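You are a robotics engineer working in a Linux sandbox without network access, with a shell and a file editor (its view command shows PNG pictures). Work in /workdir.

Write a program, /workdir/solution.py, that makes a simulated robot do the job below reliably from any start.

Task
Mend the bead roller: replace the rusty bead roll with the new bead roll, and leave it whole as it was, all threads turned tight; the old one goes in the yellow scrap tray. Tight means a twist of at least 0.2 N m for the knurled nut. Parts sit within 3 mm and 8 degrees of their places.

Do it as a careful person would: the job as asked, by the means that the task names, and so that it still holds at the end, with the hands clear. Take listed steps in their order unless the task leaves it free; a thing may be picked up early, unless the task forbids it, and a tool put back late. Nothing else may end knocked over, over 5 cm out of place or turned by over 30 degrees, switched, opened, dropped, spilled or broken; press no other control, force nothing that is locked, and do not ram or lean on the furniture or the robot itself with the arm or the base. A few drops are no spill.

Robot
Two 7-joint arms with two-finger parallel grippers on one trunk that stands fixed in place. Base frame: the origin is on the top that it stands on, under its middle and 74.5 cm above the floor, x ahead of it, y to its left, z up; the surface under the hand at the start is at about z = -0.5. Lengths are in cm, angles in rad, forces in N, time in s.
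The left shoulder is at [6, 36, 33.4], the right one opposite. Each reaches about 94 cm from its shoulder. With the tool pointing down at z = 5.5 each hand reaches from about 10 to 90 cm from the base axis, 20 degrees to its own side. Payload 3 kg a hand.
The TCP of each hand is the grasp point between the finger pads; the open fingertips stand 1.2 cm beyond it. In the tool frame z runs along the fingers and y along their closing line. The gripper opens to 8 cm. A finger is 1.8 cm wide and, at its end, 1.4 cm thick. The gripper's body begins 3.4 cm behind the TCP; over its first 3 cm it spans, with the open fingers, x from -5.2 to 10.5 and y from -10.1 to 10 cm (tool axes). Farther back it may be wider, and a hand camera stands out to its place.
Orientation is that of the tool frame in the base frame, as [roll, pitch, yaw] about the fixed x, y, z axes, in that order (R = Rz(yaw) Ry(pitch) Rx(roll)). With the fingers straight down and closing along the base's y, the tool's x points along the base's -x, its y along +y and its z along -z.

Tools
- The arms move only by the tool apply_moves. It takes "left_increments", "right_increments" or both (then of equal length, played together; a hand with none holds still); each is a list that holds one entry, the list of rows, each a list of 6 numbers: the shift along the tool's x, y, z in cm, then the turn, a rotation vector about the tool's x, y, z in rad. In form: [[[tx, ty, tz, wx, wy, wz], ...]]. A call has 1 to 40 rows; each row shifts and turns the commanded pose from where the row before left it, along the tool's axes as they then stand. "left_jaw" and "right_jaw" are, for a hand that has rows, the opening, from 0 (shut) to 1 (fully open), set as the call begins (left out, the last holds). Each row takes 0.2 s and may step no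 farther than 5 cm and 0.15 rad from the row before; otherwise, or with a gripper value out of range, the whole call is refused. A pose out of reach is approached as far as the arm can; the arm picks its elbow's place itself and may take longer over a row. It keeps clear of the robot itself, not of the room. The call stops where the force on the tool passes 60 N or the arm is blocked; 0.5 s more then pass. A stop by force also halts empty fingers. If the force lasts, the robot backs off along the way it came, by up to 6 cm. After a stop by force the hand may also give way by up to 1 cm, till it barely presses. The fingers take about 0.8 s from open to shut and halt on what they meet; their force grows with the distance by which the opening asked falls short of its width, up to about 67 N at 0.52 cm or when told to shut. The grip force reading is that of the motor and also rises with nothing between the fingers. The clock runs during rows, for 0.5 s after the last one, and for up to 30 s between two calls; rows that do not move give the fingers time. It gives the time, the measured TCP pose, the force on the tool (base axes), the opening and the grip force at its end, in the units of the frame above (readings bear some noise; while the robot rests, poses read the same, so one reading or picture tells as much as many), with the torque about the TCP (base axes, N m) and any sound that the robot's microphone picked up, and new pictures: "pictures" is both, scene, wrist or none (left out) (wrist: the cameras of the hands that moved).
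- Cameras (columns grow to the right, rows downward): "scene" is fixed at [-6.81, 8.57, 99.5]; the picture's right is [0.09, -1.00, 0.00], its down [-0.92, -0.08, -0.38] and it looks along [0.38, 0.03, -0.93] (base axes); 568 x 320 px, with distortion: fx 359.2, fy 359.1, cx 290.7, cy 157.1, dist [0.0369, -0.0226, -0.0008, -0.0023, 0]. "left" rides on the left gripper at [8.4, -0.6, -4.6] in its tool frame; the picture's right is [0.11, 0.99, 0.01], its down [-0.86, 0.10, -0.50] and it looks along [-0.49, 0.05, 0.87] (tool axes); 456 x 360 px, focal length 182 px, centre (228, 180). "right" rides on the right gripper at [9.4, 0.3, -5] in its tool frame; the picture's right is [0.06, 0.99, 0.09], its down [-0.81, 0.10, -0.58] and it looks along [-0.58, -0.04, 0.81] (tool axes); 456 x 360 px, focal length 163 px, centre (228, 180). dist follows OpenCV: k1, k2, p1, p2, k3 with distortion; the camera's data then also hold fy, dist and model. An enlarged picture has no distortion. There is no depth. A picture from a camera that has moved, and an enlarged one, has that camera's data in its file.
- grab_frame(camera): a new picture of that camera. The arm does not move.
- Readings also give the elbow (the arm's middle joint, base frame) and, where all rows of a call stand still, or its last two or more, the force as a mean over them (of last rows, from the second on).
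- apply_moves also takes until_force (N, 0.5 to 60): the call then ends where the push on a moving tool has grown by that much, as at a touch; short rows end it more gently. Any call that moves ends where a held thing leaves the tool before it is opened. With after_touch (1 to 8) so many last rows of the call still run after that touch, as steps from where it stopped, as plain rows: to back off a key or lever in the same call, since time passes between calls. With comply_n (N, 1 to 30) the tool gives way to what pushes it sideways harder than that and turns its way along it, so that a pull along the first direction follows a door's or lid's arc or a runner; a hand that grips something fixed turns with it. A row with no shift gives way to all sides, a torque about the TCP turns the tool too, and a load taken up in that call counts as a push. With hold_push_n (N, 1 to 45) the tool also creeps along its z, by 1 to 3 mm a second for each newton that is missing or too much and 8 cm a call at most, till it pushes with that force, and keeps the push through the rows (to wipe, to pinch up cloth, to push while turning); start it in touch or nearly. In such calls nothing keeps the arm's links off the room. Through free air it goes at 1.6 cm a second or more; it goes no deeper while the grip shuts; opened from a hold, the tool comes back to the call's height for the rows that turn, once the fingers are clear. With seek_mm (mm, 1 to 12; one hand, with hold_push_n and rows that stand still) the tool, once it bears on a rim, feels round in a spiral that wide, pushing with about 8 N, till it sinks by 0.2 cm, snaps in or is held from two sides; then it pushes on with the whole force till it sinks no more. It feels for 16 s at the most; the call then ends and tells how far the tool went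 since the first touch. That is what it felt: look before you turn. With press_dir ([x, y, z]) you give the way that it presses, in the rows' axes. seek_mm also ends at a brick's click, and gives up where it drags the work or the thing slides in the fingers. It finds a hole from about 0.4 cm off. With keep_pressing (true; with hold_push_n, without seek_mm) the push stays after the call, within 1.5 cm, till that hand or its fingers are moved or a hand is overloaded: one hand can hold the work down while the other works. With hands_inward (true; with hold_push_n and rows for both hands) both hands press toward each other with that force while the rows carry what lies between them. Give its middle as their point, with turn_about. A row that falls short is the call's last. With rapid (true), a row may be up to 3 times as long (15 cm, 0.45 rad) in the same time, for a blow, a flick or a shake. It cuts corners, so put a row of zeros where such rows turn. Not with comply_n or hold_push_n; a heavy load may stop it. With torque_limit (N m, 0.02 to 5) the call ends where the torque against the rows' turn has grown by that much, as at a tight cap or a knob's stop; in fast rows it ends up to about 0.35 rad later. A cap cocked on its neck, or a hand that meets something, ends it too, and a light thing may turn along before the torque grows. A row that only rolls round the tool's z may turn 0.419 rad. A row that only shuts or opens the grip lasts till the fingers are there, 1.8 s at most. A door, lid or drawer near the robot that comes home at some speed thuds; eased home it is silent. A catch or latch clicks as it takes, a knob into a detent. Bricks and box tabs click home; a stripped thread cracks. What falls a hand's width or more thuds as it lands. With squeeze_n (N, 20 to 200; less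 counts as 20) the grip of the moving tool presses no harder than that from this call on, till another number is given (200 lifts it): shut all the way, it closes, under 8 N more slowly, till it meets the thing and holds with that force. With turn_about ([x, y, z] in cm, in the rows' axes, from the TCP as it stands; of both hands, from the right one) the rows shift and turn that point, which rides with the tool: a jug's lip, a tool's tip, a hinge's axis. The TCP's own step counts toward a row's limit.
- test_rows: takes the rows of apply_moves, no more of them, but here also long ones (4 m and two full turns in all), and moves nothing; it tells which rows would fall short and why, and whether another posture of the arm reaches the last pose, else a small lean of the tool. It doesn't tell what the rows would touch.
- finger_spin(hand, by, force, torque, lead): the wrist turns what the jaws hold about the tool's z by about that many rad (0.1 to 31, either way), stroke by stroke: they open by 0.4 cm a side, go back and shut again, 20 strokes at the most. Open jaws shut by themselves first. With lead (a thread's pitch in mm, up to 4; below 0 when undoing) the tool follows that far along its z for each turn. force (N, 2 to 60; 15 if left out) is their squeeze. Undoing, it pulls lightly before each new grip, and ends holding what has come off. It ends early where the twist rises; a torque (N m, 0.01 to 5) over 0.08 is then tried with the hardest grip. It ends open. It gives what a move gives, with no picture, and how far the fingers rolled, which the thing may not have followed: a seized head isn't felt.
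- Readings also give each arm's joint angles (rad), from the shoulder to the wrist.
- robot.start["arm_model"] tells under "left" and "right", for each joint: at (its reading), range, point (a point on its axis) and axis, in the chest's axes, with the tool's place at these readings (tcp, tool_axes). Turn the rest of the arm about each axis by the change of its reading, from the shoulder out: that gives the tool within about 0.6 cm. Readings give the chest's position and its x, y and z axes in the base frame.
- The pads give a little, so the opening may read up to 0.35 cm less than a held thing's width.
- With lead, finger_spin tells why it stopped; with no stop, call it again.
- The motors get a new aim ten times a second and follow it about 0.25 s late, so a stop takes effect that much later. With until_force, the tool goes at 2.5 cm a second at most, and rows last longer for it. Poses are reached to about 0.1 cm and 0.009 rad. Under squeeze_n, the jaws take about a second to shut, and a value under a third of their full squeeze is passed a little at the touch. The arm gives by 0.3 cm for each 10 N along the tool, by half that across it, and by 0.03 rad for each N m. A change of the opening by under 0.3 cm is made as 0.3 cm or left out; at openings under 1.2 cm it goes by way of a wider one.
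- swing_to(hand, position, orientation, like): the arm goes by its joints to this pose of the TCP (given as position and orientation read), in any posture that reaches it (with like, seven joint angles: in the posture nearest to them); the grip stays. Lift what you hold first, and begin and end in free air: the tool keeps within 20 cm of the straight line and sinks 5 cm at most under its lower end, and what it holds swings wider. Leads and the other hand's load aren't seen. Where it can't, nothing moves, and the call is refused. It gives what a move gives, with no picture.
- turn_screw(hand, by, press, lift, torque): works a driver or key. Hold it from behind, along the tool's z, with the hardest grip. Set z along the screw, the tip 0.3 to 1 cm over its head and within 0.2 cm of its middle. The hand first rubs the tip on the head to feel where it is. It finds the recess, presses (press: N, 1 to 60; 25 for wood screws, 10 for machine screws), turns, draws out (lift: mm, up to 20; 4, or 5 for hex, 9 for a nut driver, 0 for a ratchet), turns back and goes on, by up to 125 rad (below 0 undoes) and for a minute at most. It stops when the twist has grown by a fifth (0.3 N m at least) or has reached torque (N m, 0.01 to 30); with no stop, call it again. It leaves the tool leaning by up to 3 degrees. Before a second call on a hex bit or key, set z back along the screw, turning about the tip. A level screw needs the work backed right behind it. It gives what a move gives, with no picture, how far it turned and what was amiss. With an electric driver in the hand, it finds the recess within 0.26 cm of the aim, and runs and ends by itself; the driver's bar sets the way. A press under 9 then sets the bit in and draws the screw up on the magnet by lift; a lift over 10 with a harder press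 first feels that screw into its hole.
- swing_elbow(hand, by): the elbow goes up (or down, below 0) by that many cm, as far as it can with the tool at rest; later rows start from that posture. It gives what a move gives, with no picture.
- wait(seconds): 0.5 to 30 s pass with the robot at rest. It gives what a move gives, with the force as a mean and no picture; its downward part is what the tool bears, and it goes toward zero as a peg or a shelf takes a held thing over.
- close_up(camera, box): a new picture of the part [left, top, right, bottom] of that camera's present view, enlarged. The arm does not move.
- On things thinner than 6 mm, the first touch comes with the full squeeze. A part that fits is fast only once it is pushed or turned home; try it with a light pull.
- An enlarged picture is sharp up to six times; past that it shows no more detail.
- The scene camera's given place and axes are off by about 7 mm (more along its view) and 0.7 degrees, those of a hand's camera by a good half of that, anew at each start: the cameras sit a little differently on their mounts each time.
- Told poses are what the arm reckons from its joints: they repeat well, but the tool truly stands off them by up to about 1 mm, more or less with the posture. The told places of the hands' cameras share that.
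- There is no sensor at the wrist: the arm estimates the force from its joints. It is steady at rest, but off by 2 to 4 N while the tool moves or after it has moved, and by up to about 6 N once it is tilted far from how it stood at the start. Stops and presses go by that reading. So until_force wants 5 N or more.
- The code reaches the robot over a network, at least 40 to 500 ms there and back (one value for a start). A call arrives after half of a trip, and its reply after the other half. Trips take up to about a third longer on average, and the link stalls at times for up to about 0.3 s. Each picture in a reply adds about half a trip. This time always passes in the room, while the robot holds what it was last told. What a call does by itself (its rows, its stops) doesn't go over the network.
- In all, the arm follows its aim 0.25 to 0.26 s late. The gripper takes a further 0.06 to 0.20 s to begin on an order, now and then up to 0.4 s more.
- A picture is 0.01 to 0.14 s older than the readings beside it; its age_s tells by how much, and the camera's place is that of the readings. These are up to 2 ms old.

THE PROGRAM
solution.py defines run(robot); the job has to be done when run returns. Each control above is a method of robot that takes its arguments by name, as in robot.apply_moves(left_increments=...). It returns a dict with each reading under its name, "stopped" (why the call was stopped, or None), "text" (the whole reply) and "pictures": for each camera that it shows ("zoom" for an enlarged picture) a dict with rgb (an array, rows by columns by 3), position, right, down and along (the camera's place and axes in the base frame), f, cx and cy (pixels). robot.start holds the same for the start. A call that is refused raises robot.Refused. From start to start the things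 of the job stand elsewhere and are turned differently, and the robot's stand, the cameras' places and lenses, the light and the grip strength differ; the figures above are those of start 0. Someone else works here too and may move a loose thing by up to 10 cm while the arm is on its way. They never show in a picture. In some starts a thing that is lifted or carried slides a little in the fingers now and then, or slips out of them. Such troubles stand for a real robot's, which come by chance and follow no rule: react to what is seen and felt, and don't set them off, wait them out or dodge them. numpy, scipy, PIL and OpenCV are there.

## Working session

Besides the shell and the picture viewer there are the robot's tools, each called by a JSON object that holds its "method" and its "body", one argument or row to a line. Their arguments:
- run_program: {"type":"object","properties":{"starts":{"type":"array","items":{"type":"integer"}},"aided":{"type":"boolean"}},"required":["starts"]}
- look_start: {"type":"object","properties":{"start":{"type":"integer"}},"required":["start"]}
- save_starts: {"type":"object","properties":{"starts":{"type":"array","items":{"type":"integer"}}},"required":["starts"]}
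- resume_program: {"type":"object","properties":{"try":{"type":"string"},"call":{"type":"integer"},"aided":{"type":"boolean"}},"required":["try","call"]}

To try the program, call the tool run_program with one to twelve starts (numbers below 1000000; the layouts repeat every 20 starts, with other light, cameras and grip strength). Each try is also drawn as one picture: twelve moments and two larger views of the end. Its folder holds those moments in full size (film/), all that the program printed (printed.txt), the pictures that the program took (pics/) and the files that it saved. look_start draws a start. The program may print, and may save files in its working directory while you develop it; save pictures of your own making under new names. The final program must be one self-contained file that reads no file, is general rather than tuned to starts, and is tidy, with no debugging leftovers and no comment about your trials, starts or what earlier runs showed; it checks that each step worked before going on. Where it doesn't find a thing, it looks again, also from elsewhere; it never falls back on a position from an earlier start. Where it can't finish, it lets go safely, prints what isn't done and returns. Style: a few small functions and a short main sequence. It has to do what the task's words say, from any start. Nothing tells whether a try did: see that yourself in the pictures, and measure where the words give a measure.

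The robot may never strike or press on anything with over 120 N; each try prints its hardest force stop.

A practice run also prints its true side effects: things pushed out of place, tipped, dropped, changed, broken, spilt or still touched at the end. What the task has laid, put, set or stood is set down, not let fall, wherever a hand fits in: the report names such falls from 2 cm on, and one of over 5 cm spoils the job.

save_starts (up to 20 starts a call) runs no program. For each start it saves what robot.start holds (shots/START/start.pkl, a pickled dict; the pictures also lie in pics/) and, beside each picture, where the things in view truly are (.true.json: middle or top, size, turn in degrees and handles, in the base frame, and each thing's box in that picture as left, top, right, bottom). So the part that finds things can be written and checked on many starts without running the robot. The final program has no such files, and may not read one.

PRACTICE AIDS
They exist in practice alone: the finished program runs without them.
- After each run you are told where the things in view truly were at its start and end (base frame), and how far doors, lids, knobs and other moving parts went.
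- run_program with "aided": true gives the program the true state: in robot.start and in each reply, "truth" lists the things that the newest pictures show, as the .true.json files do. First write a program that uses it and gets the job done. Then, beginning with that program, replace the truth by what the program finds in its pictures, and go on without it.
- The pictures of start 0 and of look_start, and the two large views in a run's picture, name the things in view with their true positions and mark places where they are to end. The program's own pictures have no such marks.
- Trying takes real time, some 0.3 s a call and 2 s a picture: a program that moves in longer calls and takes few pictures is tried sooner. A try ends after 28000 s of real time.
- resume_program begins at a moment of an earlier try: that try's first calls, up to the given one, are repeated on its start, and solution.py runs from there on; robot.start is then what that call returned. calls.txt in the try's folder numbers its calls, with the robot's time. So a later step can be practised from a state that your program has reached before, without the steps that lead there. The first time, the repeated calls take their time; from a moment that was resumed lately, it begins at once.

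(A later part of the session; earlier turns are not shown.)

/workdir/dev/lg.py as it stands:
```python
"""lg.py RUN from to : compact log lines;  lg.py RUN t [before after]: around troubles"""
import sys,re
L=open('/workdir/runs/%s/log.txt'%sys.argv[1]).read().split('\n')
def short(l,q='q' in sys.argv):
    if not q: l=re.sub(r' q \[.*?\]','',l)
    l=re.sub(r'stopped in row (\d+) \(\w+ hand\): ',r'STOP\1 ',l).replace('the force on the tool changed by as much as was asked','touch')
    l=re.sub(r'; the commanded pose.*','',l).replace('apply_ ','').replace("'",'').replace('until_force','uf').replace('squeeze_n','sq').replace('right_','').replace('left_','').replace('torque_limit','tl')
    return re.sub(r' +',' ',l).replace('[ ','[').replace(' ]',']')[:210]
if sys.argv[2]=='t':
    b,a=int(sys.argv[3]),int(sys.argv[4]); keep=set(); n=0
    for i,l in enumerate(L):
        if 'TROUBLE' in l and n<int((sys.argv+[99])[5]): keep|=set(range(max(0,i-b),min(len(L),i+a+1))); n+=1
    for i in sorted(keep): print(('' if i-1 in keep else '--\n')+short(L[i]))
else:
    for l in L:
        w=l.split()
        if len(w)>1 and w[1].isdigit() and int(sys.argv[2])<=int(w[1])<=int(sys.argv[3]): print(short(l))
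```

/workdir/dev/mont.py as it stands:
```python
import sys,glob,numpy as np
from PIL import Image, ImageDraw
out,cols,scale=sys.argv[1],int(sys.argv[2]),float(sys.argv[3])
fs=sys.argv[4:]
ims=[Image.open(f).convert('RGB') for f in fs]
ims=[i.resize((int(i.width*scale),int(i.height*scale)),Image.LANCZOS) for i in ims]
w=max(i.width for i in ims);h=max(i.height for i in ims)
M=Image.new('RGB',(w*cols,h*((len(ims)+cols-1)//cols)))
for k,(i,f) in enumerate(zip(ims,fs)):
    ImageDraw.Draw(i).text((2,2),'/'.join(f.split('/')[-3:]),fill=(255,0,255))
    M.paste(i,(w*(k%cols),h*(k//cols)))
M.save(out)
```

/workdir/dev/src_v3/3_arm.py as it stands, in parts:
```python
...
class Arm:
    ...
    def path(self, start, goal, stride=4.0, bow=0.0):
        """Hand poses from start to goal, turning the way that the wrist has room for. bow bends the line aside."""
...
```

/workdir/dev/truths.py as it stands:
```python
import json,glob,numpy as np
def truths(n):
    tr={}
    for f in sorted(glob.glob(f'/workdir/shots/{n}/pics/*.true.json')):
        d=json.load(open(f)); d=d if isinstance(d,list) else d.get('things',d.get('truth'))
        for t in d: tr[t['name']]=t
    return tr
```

{"method": "run_program", "body": {
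  "starts": [60,61,62,63,64,65,66,67,68,69,70,71],
  "aided": true
}}

```text
start 60: the program ran to its end; ended at 1352 s after 725 calls; force stops 0; side effects: none; picture: runs/034_start60/film.png
truly, at the start (base frame, cm): bead roller frame middle [28.7, 10.1, 5.0], turned -125.0 degrees; new bead roll middle [27.6, 41.6, 2.5], turned 37.0 degrees; bridge bar middle [28.7, 10.1, 9.2], turned -125.0 degrees; bearing keeper middle [31.6, 14.1, 7.6], turned -125.0 degrees; bearing keeper middle [25.9, 6.1, 7.6], turned -125.0 degrees; knurled nut middle [33.3, 16.6, 10.4], turned -103.0 degrees; knurled nut middle [24.2, 3.6, 10.4], turned -163.0 degrees; rusty bead roll middle [28.7, 10.1, 5.7], turned -125.0 degrees; bead roller leaflet middle [52.5, 5.4, 12.8], turned -91.0 degrees
truly, at the end (base frame, cm): bead roller frame middle [29.1, 10.0, 5.0], turned -128.0 degrees; new bead roll middle [29.2, 10.0, 5.7], turned 52.0 degrees; bridge bar middle [29.1, 10.0, 9.2], turned -128.0 degrees; bearing keeper middle [32.2, 13.9, 7.6], turned -129.0 degrees; bearing keeper middle [26.1, 6.2, 7.6], turned -128.0 degrees; knurled nut middle [34.0, 16.2, 10.3], turned -41.0 degrees; knurled nut middle [24.3, 3.8, 10.3], turned 64.0 degrees; rusty bead roll middle [24.0, -12.6, 1.8], turned -164.0 degrees; yellow scrap tray top [23.7, -13.0, -0.1], turned -87.0 degrees; roll rest middle [26.8, 41.9, 1.3], turned -88.0 degrees
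Trying again: the new roll slipped out of the fingers.
Trying again: the keeper slipped out of the fingers.
The bead roller is mended.
clock 1352 calls 725 pics 327 real 1730 cpu 228

start 61: the program ran to its end; ended at 3749 s after 1978 calls; force stops 0; side effects: none; picture: runs/034_start61/film.png
truly, at the start (base frame, cm): bead roller frame middle [22.5, 11.0, 5.3], turned -125.0 degrees; new bead roll middle [32.1, 36.6, 2.8], turned 157.0 degrees; bridge bar middle [22.5, 11.0, 9.6], turned -125.0 degrees; knurled nut middle [27.1, 17.6, 10.9], turned -169.0 degrees; knurled nut middle [18.0, 4.4, 10.9], turned -111.0 degrees; rusty bead roll middle [22.5, 11.0, 6.1], turned -125.0 degrees; bead roller leaflet middle [51.7, 9.4, 13.1], turned -92.0 degrees; roll rest middle [32.9, 38.7, 1.6], turned -96.0 degrees
truly, at the end (base frame, cm): bead roller frame middle [22.6, 10.9, 5.3], turned -124.0 degrees; new bead roll middle [22.6, 10.9, 6.1], turned 56.0 degrees; bridge bar middle [22.6, 11.0, 9.6], turned -124.0 degrees; bearing keeper middle [19.7, 6.8, 8.0], turned -124.0 degrees; knurled nut middle [27.1, 17.5, 10.7], turned 72.0 degrees; knurled nut middle [18.0, 4.3, 10.7], turned -174.0 degrees; rusty bead roll middle [22.6, -15.5, 2.1], turned -151.0 degrees; yellow scrap tray top [22.3, -15.7, 0.2], turned -111.0 degrees; roll rest middle [32.9, 38.7, 1.6], turned -96.0 degrees; shop rag middle [53.9, 89.5, 16.9], its own corners [[49.3, 96.3, 16.0], [56.3, 97.1, 16.1], [66.0, 87.5, 18.7], [49.3, 77.6, 16.3]], 53% lying open; orange t-shirt middle [19.2, 82.1, 3.9], its own corners (two of the hem, then the upper outer ends) [[8.3, 82.6, 0.6], [21.0, 83.2, -0.1], [9.1, 72.1, 0.9], [11.8, 89.2, -0.1]], the middle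 of its top edge [31.0, 79.6, 0.3], 13% lying open
Trying again: the knurled nut slipped out of the fingers.
Trying again: the knurled nut does not stay upright.
Trying again: the knurled nut does not stay upright.
Trying again: the knurled nut does not stay upright.
Trying again: the right arm does not reach that far.
Trying again: the right arm does not reach that far.
Trying again: the knurled nut does not stay upright.
Trying again: the keeper slipped out of the fingers.
The bead roller is mended.
clock 3748 calls 1978 pics 956 real 4032 cpu 513

start 62: the program ran to its end; ended at 734 s after 480 calls; force stops 0; side effects: none; picture: runs/034_start62/film.png
truly, at the start (base frame, cm): bead roller frame middle [21.3, 1.1, 5.2], turned -82.0 degrees; new bead roll middle [23.5, 33.4, 2.8], turned -167.0 degrees; bridge bar middle [21.3, 1.1, 9.3], turned -82.0 degrees; knurled nut middle [20.2, 8.6, 10.5], turned 79.0 degrees; knurled nut middle [22.4, -6.5, 10.4], turned 39.0 degrees; rusty bead roll middle [21.3, 1.1, 6.0], turned -82.0 degrees; yellow scrap tray top [28.1, -27.1, 0.3], turned -112.0 degrees; bead roller leaflet middle [51.5, 12.4, 13.2], turned -85.0 degrees
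truly, at the end (base frame, cm): bead roller frame middle [21.3, 0.9, 5.2], turned -83.0 degrees; new bead roll middle [21.4, 0.9, 5.9], turned 97.0 degrees; bridge bar middle [21.4, 0.9, 9.3], turned -83.0 degrees; bearing keeper middle [20.8, 5.7, 7.7], turned -83.0 degrees; bearing keeper middle [21.9, -3.8, 7.7], turned -83.0 degrees; knurled nut middle [20.4, 8.5, 10.4], turned 165.0 degrees; knurled nut middle [22.2, -6.7, 10.4], turned -8.0 degrees; rusty bead roll middle [28.6, -25.0, 2.1], turned -92.0 degrees; yellow scrap tray top [28.5, -27.1, 0.3], turned -112.0 degrees; shop rag middle [42.6, 83.1, 17.0], its own corners [[37.1, 89.2, 16.2], [44.0, 90.9, 16.3], [54.8, 82.7, 18.8], [39.5, 70.7, 16.4]], 53% lying open; roll rest middle [22.7, 34.3, 1.7], turned -81.0 degrees; orange t-shirt middle [9.1, 71.2, 4.1], its own corners (two of the hem, then the upper outer ends) [[-1.8, 70.3, 0.7], [10.7, 72.6, 0.1], [0.4, 60.1, 1.0], [0.8, 77.3, 0.1]], the middle of its top edge [21.1, 70.3, 0.5], 13% lying open; scrap tray middle [28.5, -27.1, 1.4], turned -112.0 degrees
The bead roller is mended.
clock 734 calls 480 pics 185 real 1042 cpu 43

start 63: the program ran to its end; ended at 1218 s after 463 calls; force stops 0; side effects: none; picture: runs/034_start63/film.png
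truly, at the start (base frame, cm): bead roller frame middle [28.9, 21.4, 4.7], turned -115.0 degrees; new bead roll middle [28.5, 47.1, 2.2], turned 152.0 degrees; bridge bar middle [28.9, 21.4, 8.9], turned -115.0 degrees; bearing keeper middle [30.9, 25.8, 7.3], turned -115.0 degrees; bearing keeper middle [26.8, 16.9, 7.3], turned -115.0 degrees; knurled nut middle [32.2, 28.5, 10.0], turned -115.0 degrees; knurled nut middle [25.6, 14.3, 10.0], turned -115.0 degrees; rusty bead roll middle [28.9, 21.4, 5.4], turned -115.0 degrees; yellow scrap tray top [33.1, -11.4, -0.3], turned -88.0 degrees; bead roller leaflet middle [56.7, 19.9, 12.5], turned -92.0 degrees; roll rest middle [27.7, 45.9, 1.0], turned -93.0 degrees
truly, at the end (base frame, cm): bead roller frame middle [28.8, 21.4, 4.7], turned -115.0 degrees; new bead roll middle [28.5, 47.1, 2.2], turned 152.0 degrees; bridge bar middle [54.0, -27.0, -0.3], turned -165.0 degrees; bearing keeper middle [45.6, 8.6, 1.1], turned -131.0 degrees; bearing keeper middle [36.0, 5.9, 0.5], turned -135.0 degrees; knurled nut middle [39.1, 6.5, 0.0], turned -109.0 degrees; rusty bead roll middle [28.8, 21.3, 5.4], turned -115.0 degrees; yellow scrap tray top [33.1, -11.4, -0.3], turned -88.0 degrees; roll rest middle [27.7, 45.9, 1.0], turned -93.0 degrees; shop rag middle [54.2, 92.0, 16.3], its own corners [[49.1, 98.5, 15.5], [56.1, 99.7, 15.6], [66.4, 90.8, 18.1], [50.3, 79.8, 15.7]], 53% lying open; orange t-shirt middle [20.0, 82.4, 3.4], its own corners (two of the hem, then the upper outer ends) [[9.0, 82.2, 0.0], [21.7, 83.7, -0.6], [10.5, 71.9, 0.3], [12.1, 89.1, -0.6]], the middle of its top edge [31.9, 80.7, -0.2], 13% lying open
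Trying again: the keeper slipped out of the fingers.
Trying again: no hand can get at the keeper.
Trying again: no hand can get at the keeper.
Trying again: no hand can get at the keeper.
Trying again: no hand can get at the keeper.
Trying again: no hand can get at the keeper.
Trying again: no hand can get at the keeper.
Giving up: no hand can get at the keeper. Not done: lay aside (keeper), scrap (rusty roll), fit (new roll), fit (keeper), fit (keeper), fit (bridge bar), screw on (knurled nut), screw on (knurled nut), put back (bridge bar).
clock 1218 calls 463 pics 226 real 1461 cpu 299

start 64: the program ran to its end; ended at 760 s after 476 calls; force stops 0; side effects: none; picture: runs/034_start64/film.png
truly, at the start (base frame, cm): bead roller frame middle [27.5, 10.3, 5.3], turned -90.0 degrees; new bead roll middle [28.1, 37.6, 2.9], turned -138.0 degrees; bridge bar middle [27.5, 10.3, 9.5], turned -90.0 degrees; bearing keeper middle [27.5, 15.2, 7.9], turned -90.0 degrees; bearing keeper middle [27.6, 5.5, 7.9], turned -90.0 degrees; knurled nut middle [27.5, 18.1, 10.8], turned -39.0 degrees; knurled nut middle [27.6, 2.6, 10.7], turned 41.0 degrees; rusty bead roll middle [27.5, 10.3, 6.1], turned -90.0 degrees; bead roller leaflet middle [52.9, 17.2, 13.2], turned -91.0 degrees; roll rest middle [30.5, 38.2, 1.7], turned -109.0 degrees
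truly, at the end (base frame, cm): bead roller frame middle [27.5, 10.4, 5.3], turned -91.0 degrees; new bead roll middle [27.5, 10.3, 6.1], turned -91.0 degrees; bridge bar middle [27.5, 10.4, 9.5], turned -91.0 degrees; bearing keeper middle [27.6, 15.2, 7.9], turned -91.0 degrees; bearing keeper middle [27.4, 5.5, 7.9], turned -91.0 degrees; knurled nut middle [27.6, 18.1, 10.6], turned -57.0 degrees; knurled nut middle [27.4, 2.6, 10.6], turned 179.0 degrees; rusty bead roll middle [28.3, -16.1, 2.1], turned -107.0 degrees; yellow scrap tray top [27.6, -16.2, 0.3], turned -70.0 degrees; roll rest middle [30.5, 38.2, 1.7], turned -109.0 degrees
The bead roller is mended.
clock 760 calls 476 pics 176 real 1124 cpu 57

start 65: the program ran to its end; ended at 917 s after 546 calls; force stops 0; side effects: none; picture: runs/034_start65/film.png
truly, at the start (base frame, cm): bead roller frame middle [23.1, 11.1, 4.9], turned -70.0 degrees; new bead roll middle [32.5, 39.7, 2.6], turned -172.0 degrees; bridge bar middle [23.1, 11.1, 9.0], turned -70.0 degrees; bearing keeper middle [21.5, 15.5, 7.4], turned -70.0 degrees; bearing keeper middle [24.8, 6.7, 7.4], turned -70.0 degrees; knurled nut middle [20.5, 18.1, 10.2], turned 173.0 degrees; knurled nut middle [25.7, 4.1, 10.1], turned 88.0 degrees; rusty bead roll middle [23.1, 11.1, 5.6], turned -70.0 degrees; yellow scrap tray top [33.5, -14.1, 0.1], turned -93.0 degrees; bead roller leaflet middle [61.7, 14.3, 13.0], turned -94.0 degrees; roll rest middle [34.4, 39.9, 1.4], turned -66.0 degrees; scrap tray middle [33.5, -14.1, 1.3], turned -93.0 degrees
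truly, at the end (base frame, cm): bead roller frame middle [23.5, 10.9, 4.9], turned -70.0 degrees; new bead roll middle [23.5, 10.8, 5.6], turned 110.0 degrees; bridge bar middle [23.5, 11.0, 8.9], turned -70.0 degrees; bearing keeper middle [21.9, 15.3, 7.4], turned -70.0 degrees; bearing keeper middle [25.2, 6.5, 7.4], turned -70.0 degrees; knurled nut middle [20.9, 17.9, 10.0], turned 139.0 degrees; knurled nut middle [26.2, 3.9, 10.0], turned 63.0 degrees; rusty bead roll middle [33.2, -13.1, 1.8], turned -90.0 degrees; yellow scrap tray top [33.5, -14.1, 0.1], turned -93.0 degrees; roll rest middle [34.5, 40.0, 1.4], turned -67.0 degrees
Trying again: the knurled nut slipped out of the fingers.
The bead roller is mended.
clock 916 calls 546 pics 223 real 1334 cpu 58

start 66: the program ran to its end; ended at 765 s after 500 calls; force stops 0; side effects: none; picture: runs/034_start66/film.png
truly, at the start (base frame, cm): bead roller frame middle [35.9, 1.4, 4.8], turned -98.0 degrees; new bead roll middle [35.0, 27.8, 2.4], turned 17.0 degrees; bridge bar middle [35.9, 1.4, 9.0], turned -98.0 degrees; bearing keeper middle [36.5, 6.2, 7.4], turned -98.0 degrees; bearing keeper middle [35.3, -3.4, 7.4], turned -98.0 degrees; knurled nut middle [36.9, 9.1, 10.0], turned -98.0 degrees; knurled nut middle [34.9, -6.2, 10.0], turned -98.0 degrees; rusty bead roll middle [35.9, 1.4, 5.6], turned -98.0 degrees; yellow scrap tray top [32.0, -24.5, -0.1], turned -106.0 degrees; bead roller leaflet middle [57.6, 1.4, 12.7], turned -95.0 degrees; roll rest middle [35.5, 26.8, 1.2], turned -118.0 degrees; scrap tray middle [32.0, -24.5, 1.0], turned -106.0 degrees
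truly, at the end (base frame, cm): bead roller frame middle [36.0, 1.4, 4.8], turned -98.0 degrees; new bead roll middle [36.0, 1.4, 5.5], turned 83.0 degrees; bridge bar middle [36.0, 1.3, 9.0], turned 82.0 degrees; bearing keeper middle [36.7, 6.2, 7.4], turned -98.0 degrees; bearing keeper middle [35.4, -3.4, 7.4], turned -98.0 degrees; knurled nut middle [37.0, 9.0, 10.0], turned -160.0 degrees; knurled nut middle [35.0, -6.3, 10.0], turned 138.0 degrees; rusty bead roll middle [32.6, -24.8, 1.6], turned -135.0 degrees; yellow scrap tray top [32.2, -24.7, -0.1], turned -106.0 degrees; orange t-shirt middle [29.3, 71.3, 3.6], its own corners (two of the hem, then the upper outer ends) [[18.4, 72.4, 0.2], [31.1, 72.3, -0.4], [18.6, 61.9, 0.6], [22.2, 78.8, -0.4]], the middle of its top edge [40.8, 68.1, 0.0], 13% lying open; shop rag middle [64.3, 76.6, 16.6], its own corners [[60.1, 83.7, 15.7], [67.2, 84.0, 15.8], [76.3, 73.9, 18.3], [59.0, 65.0, 15.9]], 53% lying open
Trying again: the bridge bar slipped out of the fingers.
The bead roller is mended.
clock 765 calls 500 pics 195 real 1084 cpu 66

start 67: the program ran to its end; ended at 984 s after 599 calls; force stops 0; side effects: none; picture: runs/034_start67/film.png
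truly, at the start (base frame, cm): bead roller frame middle [26.4, 15.1, 5.2], turned -75.0 degrees; new bead roll middle [25.9, 40.6, 2.8], turned -161.0 degrees; bridge bar middle [26.4, 15.1, 9.3], turned -75.0 degrees; knurled nut middle [24.4, 22.4, 10.4], turned 170.0 degrees; knurled nut middle [28.3, 7.8, 10.5], turned 177.0 degrees; rusty bead roll middle [26.4, 15.1, 5.9], turned -75.0 degrees; bead roller leaflet middle [49.1, 11.8, 13.2], turned -96.0 degrees; roll rest middle [25.3, 42.3, 1.6], turned -89.0 degrees; shop rag middle [55.3, 86.2, 17.0], its own corners [[51.1, 93.3, 16.1], [58.2, 93.7, 16.2], [67.3, 83.5, 18.8], [49.9, 74.7, 16.4]], 53% lying open
truly, at the end (base frame, cm): bead roller frame middle [26.4, 15.0, 5.2], turned -75.0 degrees; new bead roll middle [26.4, 14.9, 5.9], turned 105.0 degrees; bridge bar middle [26.4, 15.0, 9.3], turned -75.0 degrees; bearing keeper middle [25.1, 19.5, 7.7], turned -75.0 degrees; knurled nut middle [24.4, 22.3, 10.3], turned 59.0 degrees; knurled nut middle [28.4, 7.6, 10.3], turned 37.0 degrees; rusty bead roll middle [22.9, -15.6, 2.0], turned -63.0 degrees; yellow scrap tray top [23.0, -15.6, 0.3], turned -74.0 degrees; roll rest middle [25.3, 42.3, 1.6], turned -89.0 degrees; shop rag middle [55.3, 86.2, 17.0], its own corners [[51.1, 93.3, 16.1], [58.2, 93.7, 16.2], [67.3, 83.5, 18.8], [49.9, 74.7, 16.4]], 53% lying open
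Trying again: the new roll slipped out of the fingers.
Trying again: the bridge bar has not gone home.
The bead roller is mended.
clock 984 calls 599 pics 236 real 1477 cpu 97

start 68: the program ran to its end; ended at 807 s after 491 calls; force stops 0; side effects: none; picture: runs/034_start68/film.png
truly, at the start (base frame, cm): bead roller frame middle [23.2, 11.6, 5.0], turned -159.0 degrees; new bead roll middle [25.7, 43.4, 2.6], turned -156.0 degrees; bridge bar middle [23.2, 11.6, 9.2], turned -159.0 degrees; knurled nut middle [30.4, 14.4, 10.5], turned -30.0 degrees; knurled nut middle [15.9, 8.8, 10.5], turned 3.0 degrees; rusty bead roll middle [23.2, 11.6, 5.8], turned -159.0 degrees; yellow scrap tray top [31.7, -12.9, 0.1], turned -89.0 degrees; bead roller leaflet middle [52.9, 8.7, 13.0], turned -85.0 degrees; roll rest middle [22.9, 44.3, 1.4], turned -84.0 degrees
truly, at the end (base frame, cm): bead roller frame middle [23.2, 11.5, 5.0], turned -158.0 degrees; new bead roll middle [23.2, 11.5, 5.8], turned 22.0 degrees; bridge bar middle [23.1, 11.5, 9.2], turned -158.0 degrees; bearing keeper middle [27.7, 13.3, 7.6], turned -158.0 degrees; knurled nut middle [30.4, 14.4, 10.3], turned -102.0 degrees; knurled nut middle [16.0, 8.6, 10.3], turned 149.0 degrees; rusty bead roll middle [31.8, -12.8, 1.8], turned 180.0 degrees; yellow scrap tray top [31.7, -12.9, 0.1], turned -89.0 degrees; roll rest middle [22.9, 44.3, 1.4], turned -84.0 degrees; shop rag middle [42.7, 93.1, 16.8], its own corners [[37.1, 99.2, 15.9], [44.0, 101.0, 16.0], [55.0, 93.0, 18.6], [39.9, 80.7, 16.1]], 53% lying open
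The bead roller is mended.
clock 807 calls 491 pics 190 real 1106 cpu 83

start 69: the program ran to its end; ended at 720 s after 459 calls; force stops 0; side effects: none; picture: runs/034_start69/film.png
truly, at the start (base frame, cm): bead roller frame middle [37.5, 18.6, 5.2], turned -76.0 degrees; new bead roll middle [32.0, 41.4, 2.7], turned 21.0 degrees; bridge bar middle [37.5, 18.6, 9.5], turned -76.0 degrees; bearing keeper middle [36.3, 23.4, 7.8], turned -76.0 degrees; bearing keeper middle [38.8, 13.8, 7.8], turned -76.0 degrees; knurled nut middle [35.6, 26.3, 10.6], turned -76.0 degrees; knurled nut middle [39.5, 10.9, 10.6], turned 177.0 degrees; rusty bead roll middle [37.5, 18.6, 5.9], turned -76.0 degrees; roll rest middle [32.0, 41.4, 1.5], turned -123.0 degrees; bead roller leaflet middle [59.2, 10.1, 13.0], turned -91.0 degrees
truly, at the end (base frame, cm): bead roller frame middle [37.5, 18.5, 5.2], turned -76.0 degrees; new bead roll middle [37.6, 18.5, 5.9], turned -76.0 degrees; bridge bar middle [37.5, 18.6, 9.5], turned -75.0 degrees; bearing keeper middle [36.3, 23.3, 7.8], turned -76.0 degrees; bearing keeper middle [38.8, 13.7, 7.8], turned -76.0 degrees; knurled nut middle [35.5, 26.2, 10.6], turned 58.0 degrees; knurled nut middle [39.5, 10.8, 10.6], turned 67.0 degrees; rusty bead roll middle [29.1, -18.9, 1.9], turned -108.0 degrees; yellow scrap tray top [29.9, -20.2, 0.1], turned -91.0 degrees; roll rest middle [32.0, 41.4, 1.5], turned -123.0 degrees
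The bead roller is mended.
clock 720 calls 459 pics 173 real 1050 cpu 54

start 70: the program ran to its end; ended at 874 s after 477 calls; force stops 0; side effects: none; picture: runs/034_start70/film.png
truly, at the start (base frame, cm): bead roller frame middle [33.5, 10.3, 5.0], turned -133.0 degrees; new bead roll middle [39.7, 44.8, 2.7], turned 154.0 degrees; bridge bar middle [33.5, 10.3, 9.0], turned -133.0 degrees; bearing keeper middle [36.7, 13.6, 7.5], turned -133.0 degrees; bearing keeper middle [30.3, 6.9, 7.5], turned -133.0 degrees; knurled nut middle [38.6, 15.6, 10.1], turned -133.0 degrees; knurled nut middle [28.4, 4.9, 10.1], turned -133.0 degrees; rusty bead roll middle [33.5, 10.3, 5.8], turned -133.0 degrees; yellow scrap tray top [24.6, -18.5, 0.3], turned -99.0 degrees; bead roller leaflet middle [58.8, 16.8, 13.2], turned -90.0 degrees
truly, at the end (base frame, cm): bead roller frame middle [33.5, 10.3, 5.0], turned -134.0 degrees; new bead roll middle [33.5, 10.3, 5.8], turned 46.0 degrees; bridge bar middle [33.5, 10.3, 9.0], turned -134.0 degrees; bearing keeper middle [36.7, 13.6, 7.5], turned -134.0 degrees; bearing keeper middle [30.4, 6.9, 7.5], turned -134.0 degrees; knurled nut middle [38.6, 15.6, 10.1], turned 44.0 degrees; knurled nut middle [28.4, 4.9, 10.1], turned -86.0 degrees; rusty bead roll middle [26.4, -18.5, 2.0], turned -76.0 degrees; yellow scrap tray top [25.1, -18.4, 0.3], turned -99.0 degrees; roll rest middle [38.0, 46.1, 1.6], turned -76.0 degrees; shop rag middle [65.1, 86.5, 17.0], its own corners [[60.8, 93.7, 16.2], [67.9, 94.0, 16.3], [77.0, 83.8, 18.8], [59.7, 75.0, 16.4]], 53% lying open
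The bead roller is mended.
clock 874 calls 477 pics 186 real 1289 cpu 53

start 71: the program ran to its end; ended at 871 s after 586 calls; force stops 0; side effects: none; picture: runs/034_start71/film.png
truly, at the start (base frame, cm): bead roller frame middle [19.0, 18.1, 4.9], turned -96.0 degrees; new bead roll middle [27.3, 42.0, 2.5], turned -164.0 degrees; bridge bar middle [19.0, 18.1, 9.0], turned -96.0 degrees; knurled nut middle [19.8, 25.7, 10.0], turned -96.0 degrees; knurled nut middle [18.2, 10.5, 10.2], turned -82.0 degrees; rusty bead roll middle [19.0, 18.1, 5.6], turned -96.0 degrees; yellow scrap tray top [27.2, -17.2, 0.0], turned -97.0 degrees; bead roller leaflet middle [58.0, 9.8, 12.9], turned -93.0 degrees; roll rest middle [29.0, 41.6, 1.3], turned -129.0 degrees
truly, at the end (base frame, cm): bead roller frame middle [19.1, 17.9, 4.9], turned -96.0 degrees; new bead roll middle [19.1, 17.9, 5.6], turned 84.0 degrees; bridge bar middle [19.2, 18.0, 9.0], turned -96.0 degrees; bearing keeper middle [19.7, 22.6, 7.4], turned -96.0 degrees; bearing keeper middle [18.6, 13.2, 7.4], turned -96.0 degrees; knurled nut middle [20.0, 25.5, 10.0], turned 59.0 degrees; knurled nut middle [18.3, 10.3, 10.0], turned 144.0 degrees; rusty bead roll middle [27.6, -17.1, 1.8], turned -105.0 degrees; yellow scrap tray top [27.9, -17.3, 0.0], turned -98.0 degrees; roll rest middle [29.0, 41.6, 1.3], turned -129.0 degrees; orange t-shirt middle [21.5, 80.4, 3.7], its own corners (two of the hem, then the upper outer ends) [[10.5, 80.6, 0.4], [23.2, 81.6, -0.3], [11.8, 70.2, 0.7], [13.8, 87.3, -0.3]], the middle of its top edge [33.3, 78.3, 0.1], 13% lying open
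Trying again: the keeper was not where it had been.
The bead roller is mended.
clock 871 calls 586 pics 240 real 1231 cpu 71
```

```bash
cd /workdir && rm -rf dev/src_v4 && cp -r dev/src dev/src_v4; n=$(grep -m1 TROUBLE runs/034_start63/log.txt | awk '{print $2}'); python3 dev/lg.py 034_start63 $((n-1)) $((n+30)) | grep -v ' \. r' | cut -c1-170 | head -14; grep -m3 'leaflet' runs/034_start63/log.txt | cut -c1-150; grep -E 'R[0-9]+ knurled' runs/034_start61/log.txt | sed -E 's/ +/ /g' | cut -c1-130 | head -12; r=$(grep -m1 -oE 'R[0-9]+ keeper' runs/034_start63/log.txt | cut -c2-4); cp runs/034_start63/m$r.jpg /tmp/a.jpg; python3 dev/mont.py /tmp/m.png 1 0.75 /tmp/a.jpg
```

```text
 405.6 174 > put_on_mat right
 409.1 175 !! TROUBLE the keeper slipped out of the fingers
 409.1 175 > find keeper
 426.3 184 > inspect keeper
 447.3 196 R035 keeper NO 1 60 lost 15.7s [0.34 0.96] [0.31 0.97] [0.32 0.91]
 447.3 196 = inspect 0.0
 447.3 196 > inspect keeper
  17.1  13   R004 leaflet OK 4 4 ERR [0.49 0.2  0.51] yaw 0 tilt 0/0 0.7s [0.78 0.84] [0.78 0.84] [0.78 0.84]
 182.4 85 R012 knurled nut OK 1 30 ERR [ 12.16 -7.9 -10.39] yaw -10 tilt 0/179 6.0s [0.7 0.99] [0.67 1. ] [0.68 0.99]
 256.2 123 R018 knurled nut OK 1 30 ERR [ 0.03 -0.01 0.03] yaw -5 tilt 180/179 6.5s [0.73 0.97] [0.72 0.97] [0.72 0.97]
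 325.6 161 R026 knurled nut OK 1 30 ERR [-0.02 -0.02 -0. ] yaw -64 tilt 180/179 6.4s [0.73 0.97] [0.73 0.97] [0.74 0.96]
 392.9 199 R032 knurled nut OK 1 30 ERR [-0.35 -1.49 -5.32] yaw -68 tilt 116/179 6.9s [0.73 0.98] [0.73 0.98] [0.73 0.98]
 467.1 240 R039 knurled nut OK 1 30 ERR [-0.03 -0.05 0.01] yaw -87 tilt 180/180 6.5s [0.77 0.98] [0.75 0.98] [0.74 0.97]
 543.0 281 R068 knurled nut OK 1 30 ERR [ 0.24 1.21 -5.4 ] yaw 50 tilt 123/179 6.7s [0.7 1. ] [0.7 0.99] [0.7 0.98]
 610.6 319 R075 knurled nut OK 1 30 ERR [-0.05 0.05 0.01] yaw -9 tilt 180/179 6.4s [0.73 0.96] [0.72 0.96] [0.72 0.96]
 683.3 357 R083 knurled nut OK 1 30 ERR [-0.04 0.07 0.02] yaw -30 tilt 180/179 6.3s [0.68 0.97] [0.68 0.97] [0.68 0.98]
 754.5 395 R091 knurled nut OK 1 30 ERR [-0.08 -0.24 -5.3 ] yaw -67 tilt 130/178 6.8s [0.7 1. ] [0.7 0.99] [0.7 0.98]
 827.6 433 R097 knurled nut OK 1 30 ERR [-0. 0. 0.01] yaw -10 tilt 180/179 6.7s [0.75 0.99] [0.75 0.99] [0.74 0.98]
 893.5 471 R111 knurled nut OK 1 30 ERR [0.02 0.05 0. ] yaw 90 tilt 180/179 6.7s [0.68 0.99] [0.68 0.98] [0.68 0.98]
 961.9 509 R119 knurled nut OK 1 30 ERR [ 0.19 1.24 -5.31] yaw 4 tilt 114/179 6.8s [0.72 0.99] [0.71 0.99] [0.71 0.99]
```

View /tmp/m.png

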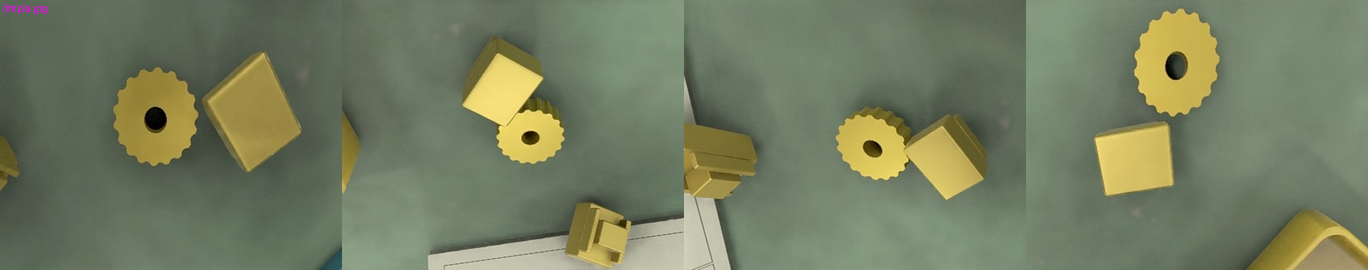

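```bash
cd /workdir && python3 dev/lg.py 034_start63 196 225 | grep -v ' \. r' | cut -c1-170 | head -10; r=$(grep -m1 -oE 'R[0-9]+ keeper OK' runs/034_start63/log.txt | cut -c2-4); python3 dev/mont.py /tmp/m.png 1 0.75 runs/034_start63/m$r.jpg; python3 dev/lg.py 034_start61 85 104 | grep -v '> l\|= ' | cut -c1-150
```

```text
 447.3 196 R035 keeper NO 1 60 lost 15.7s [0.34 0.96] [0.31 0.97] [0.32 0.91]
 447.3 196 = inspect 0.0
 447.3 196 > inspect keeper
 485.3 208 R036 keeper OK 1 60 ERR [-0.04 0.14 -0.11] yaw -0 tilt 131/28 14.6s [0.71 0.89] [0.7 0.89] [0.52 0.93]
 485.3 208 = inspect 1.0
 485.3 208 > turn_over keeper
 485.3 208 > reach_for keeper right
 485.3 208 !! TROUBLE no hand can get at the keeper
 485.3 208 > find keeper
 520.6 217 > inspect keeper
 182.4 85 R012 knurled nut OK 1 30 ERR [12.16 -7.9 -10.39] yaw -10 tilt 0/179 6.0s [0.7 0.99] [0.67 1.] [0.68 0.99]
 182.4 85 > turn_over knurled nut
 182.4 85 > reach_for knurled nut right
 196.7 86 . r 30 {jaw: 0.51} [36.93 9.41 8.11] F [0. -0.8 0.8] Mz 0.13 w 4.15 
 196.7 88 m013 knurled nut OK - sc [0.76 1.] d [0. -0.04 -0.02] [0.0, 0.011, 0.0] ERR [12.16 -7.94 -10.41] yaw -10 tilt 0/179 0.1s
 199.8 89 . r 4 {uf: 9} [38.25 9.54 4.25] F [-0.6 0.4 0.8] Mz 0.06 w 4.15 
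 199.8 91 m014 knurled nut OK - sc [0.84 1.] d [0. 0.02 0.01] [-0.0, 0.002, -0.012] ERR [12.16 -7.93 -10.4] yaw -9 tilt 0/179 0.1s
 203.1 92 . r 8 {uf: 9} [39.15 9.66 1.5] F [-0.4 1. 0.6] Mz 0.04 w 4.15 
 204.8 93 . r 1 {sq: 30, jaw: 0.0} [39.15 9.67 1.5] F [-0.6 0.8 0.8] Mz 0.05 w 2.82 
 206.2 94 . r 3 {uf: 15} [39.16 9.69 2.74] F [-0.3 -0.8 -2.2] Mz 0.0 w 2.82 
 206.2 94 > put_on_mat right
 213.8 95 . r 24 [32.84 -2.22 6.37] F [1.1 1.2 -0.1] Mz -0.04 w 2.82 
 213.8 97 m015 knurled nut OK right sc [0.85 1.] d [-0.03 -0.01 0.03] [-0.011, 0.018, 0.0] ERR [0.07 0.03 -0.03] yaw -4 tilt 116/116 0.1s
 216.4 98 . r 1 {uf: 9} [32.76 -2.17 4.] F [0.8 1.7 -1.1] Mz 0.07 w 2.82 
 219.4 99 . r 15 {uf: 6} [32.8 -2.22 2.03] F [2.5 1.8 0.7] Mz -0.07 w 2.82 STOP11 touch
 220.9 100 . r 3 {jaw: 0.51} [32.03 0.49 4.88] F [1.8 -0.3 -2.1] Mz -0.08 w 4.11 
 220.9 102 m016 knurled nut NO - sc [0.25 0.52] d [0. 0. 0.] [0.0, 0.0, -0.0] ERR [0.14 1.27 0.94] yaw 9 tilt 180/117 0.1s
 220.9 102 m017 knurled nut NO - sc [0.31 0.6] d [0. 0. 0.] [0.0, 0.0, -0.0] ERR [0.14 1.27 0.94] yaw 9 tilt 180/117 0.1s
 220.9 102 > find knurled nut
 223.8 103 . r 5 [31.99 0.51 24.02] F [1.1 1.7 -1.7] Mz -0.04 w 4.11 
 225.9 104 . r 7 {jaw: 0.62} [30.78 8.4 28.01] F [0.1 -1.5 1.1] Mz -0.07 w 5.0 
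```

View /tmp/m.png

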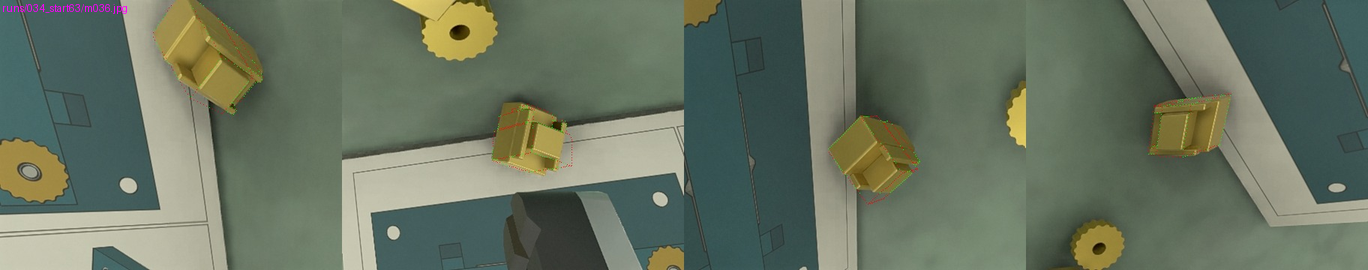

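```bash
cd /workdir && for s in 67 70; do grep -A9 -m1 'm[0-9]* scrap tray' runs/034_start$s/log.txt | sed -E 's/ q \[[^]]*\]//; s/ +/ /g' | cut -c1-150 | grep -v '>\|='; done; a=$(grep -m1 -oE 'm[0-9]+ scrap tray' runs/034_start67/log.txt | cut -c1-4); b=$(grep -m1 -oE 'm[0-9]+ scrap tray' runs/034_start70/log.txt | cut -c1-4); python3 dev/mont.py /tmp/m.png 2 1.0 runs/034_start67/$a.jpg runs/034_start70/$b.jpg; python3 - <<'EOF'
import sys; sys.path.insert(0,'dev')
from truths import truths
for n in (7,10,16):
    t=truths(n); t=t if isinstance(t,dict) else {x['name']:x for x in t}
    print([(k,(v[0] if isinstance(v,list) else v).get('size')) for k,v in t.items() if 'tray' in k])
EOF
```

```text
 347.9 170 m047 scrap tray OK - sc [0.46 1. ] d [-0.06 0.13 -0.02] [0.0, 0.0, 0.0] ERR [-0.08 0.14 0.11] yaw -0 tilt 0/0 0.1s
 347.9 171 m048 rusty roll OK right sc [0.86 1. ] d [-0.11 0. 0.14] [0.0, 0.006, 0.002] ERR [-0. 0.01 -0.04] yaw 0 tilt 29/18 0.1s
 350.1 172 . apply_ r 1 {'until_force': 9} [ 23.31 -17.28 4.46] F [-0.6 0.4 -5.5] Mz 0.12 w 2.96 
 352.6 173 . apply_ r 9 {'until_force': 6} [ 23.37 -17.35 2.59] F [-0.4 1.3 -4.2] Mz 0.16 w 2.96 
 354.3 174 . apply_ r 3 {'right_jaw': 0.53} [ 24.1 -16.16 6.38] F [-0.5 0.8 -0.6] Mz 0.05 w 4.25 
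 354.3 175 m049 rusty roll OK - sc [0.45 0.9 ] d [ 0.34 0.24 -0.02] [-0.0, -0.011, -0.018] ERR [-0.1 -0.17 0.2 ] yaw 2 tilt 34/18 0.1s
 354.3 175 m050 rusty roll OK - sc [0.86 1. ] d [ 0.43 0.4 -0.28] [0.0, 0.058, -0.068] ERR [-0.01 -0.01 -0.06] yaw 0 tilt 34/19 0.0s
 354.3 175 grip 7.3 left [28.21 41.49 3. ] in part [-2.48 0.04 0.25] lean 0.47 twist 1.03 strain 0.22 clear 0.24 1.0s
 368.6 166 m042 scrap tray OK - sc [0.65 1. ] d [ 0.2 -0.02 -0.09] [0.0, 0.0, 0.001] ERR [ 0.05 -0.08 -0.03] yaw -0 tilt 0/0 0.1s
 368.6 167 m043 rusty roll OK right sc [0.83 1. ] d [ 0.01 -0. 0.06] [-0.0, -0.009, 0.001] ERR [-0.01 -0.04 -0.05] yaw 0 tilt 6/18 0.1s
 371.9 168 . apply_ r 1 {'until_force': 9} [ 26.42 -20.13 4.41] F [-0.1 2.3 -3.7] Mz 0.18 w 2.89 
 374.4 169 . apply_ r 8 {'until_force': 6} [ 26.39 -20.13 2.66] F [-1.3 2.3 -4.8] Mz 0.24 w 2.89 
 376.2 170 . apply_ r 3 {'right_jaw': 0.52} [ 27.39 -19.25 6.4 ] F [ 2.2 2.4 -0.5] Mz 0.08 w 4.19 
 376.2 171 m044 rusty roll NO - sc [0.31 0.87] d [0. 0. 0.] [0.0, -0.0, -0.0] ERR [-0.47 -0.29 0.35] yaw 1 tilt 12/18 0.1s
 376.2 171 m045 rusty roll OK - sc [0.9 1. ] d [ 0.53 0.3 -0.29] [-0.0, -0.064, -0.027] ERR [0.06 0.01 0.06] yaw 0 tilt 12/19 0.0s
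 376.2 171 grip 3.5 left [38.3 45.31 3.04] in part [1.52 0. 0.28] lean 0.00 twist 0.05 strain 0.00 clear 0.26 0.7s
[]
[('yellow scrap tray', [18.0, 12.5])]
[('yellow scrap tray', [18.4, 12.4])]
```

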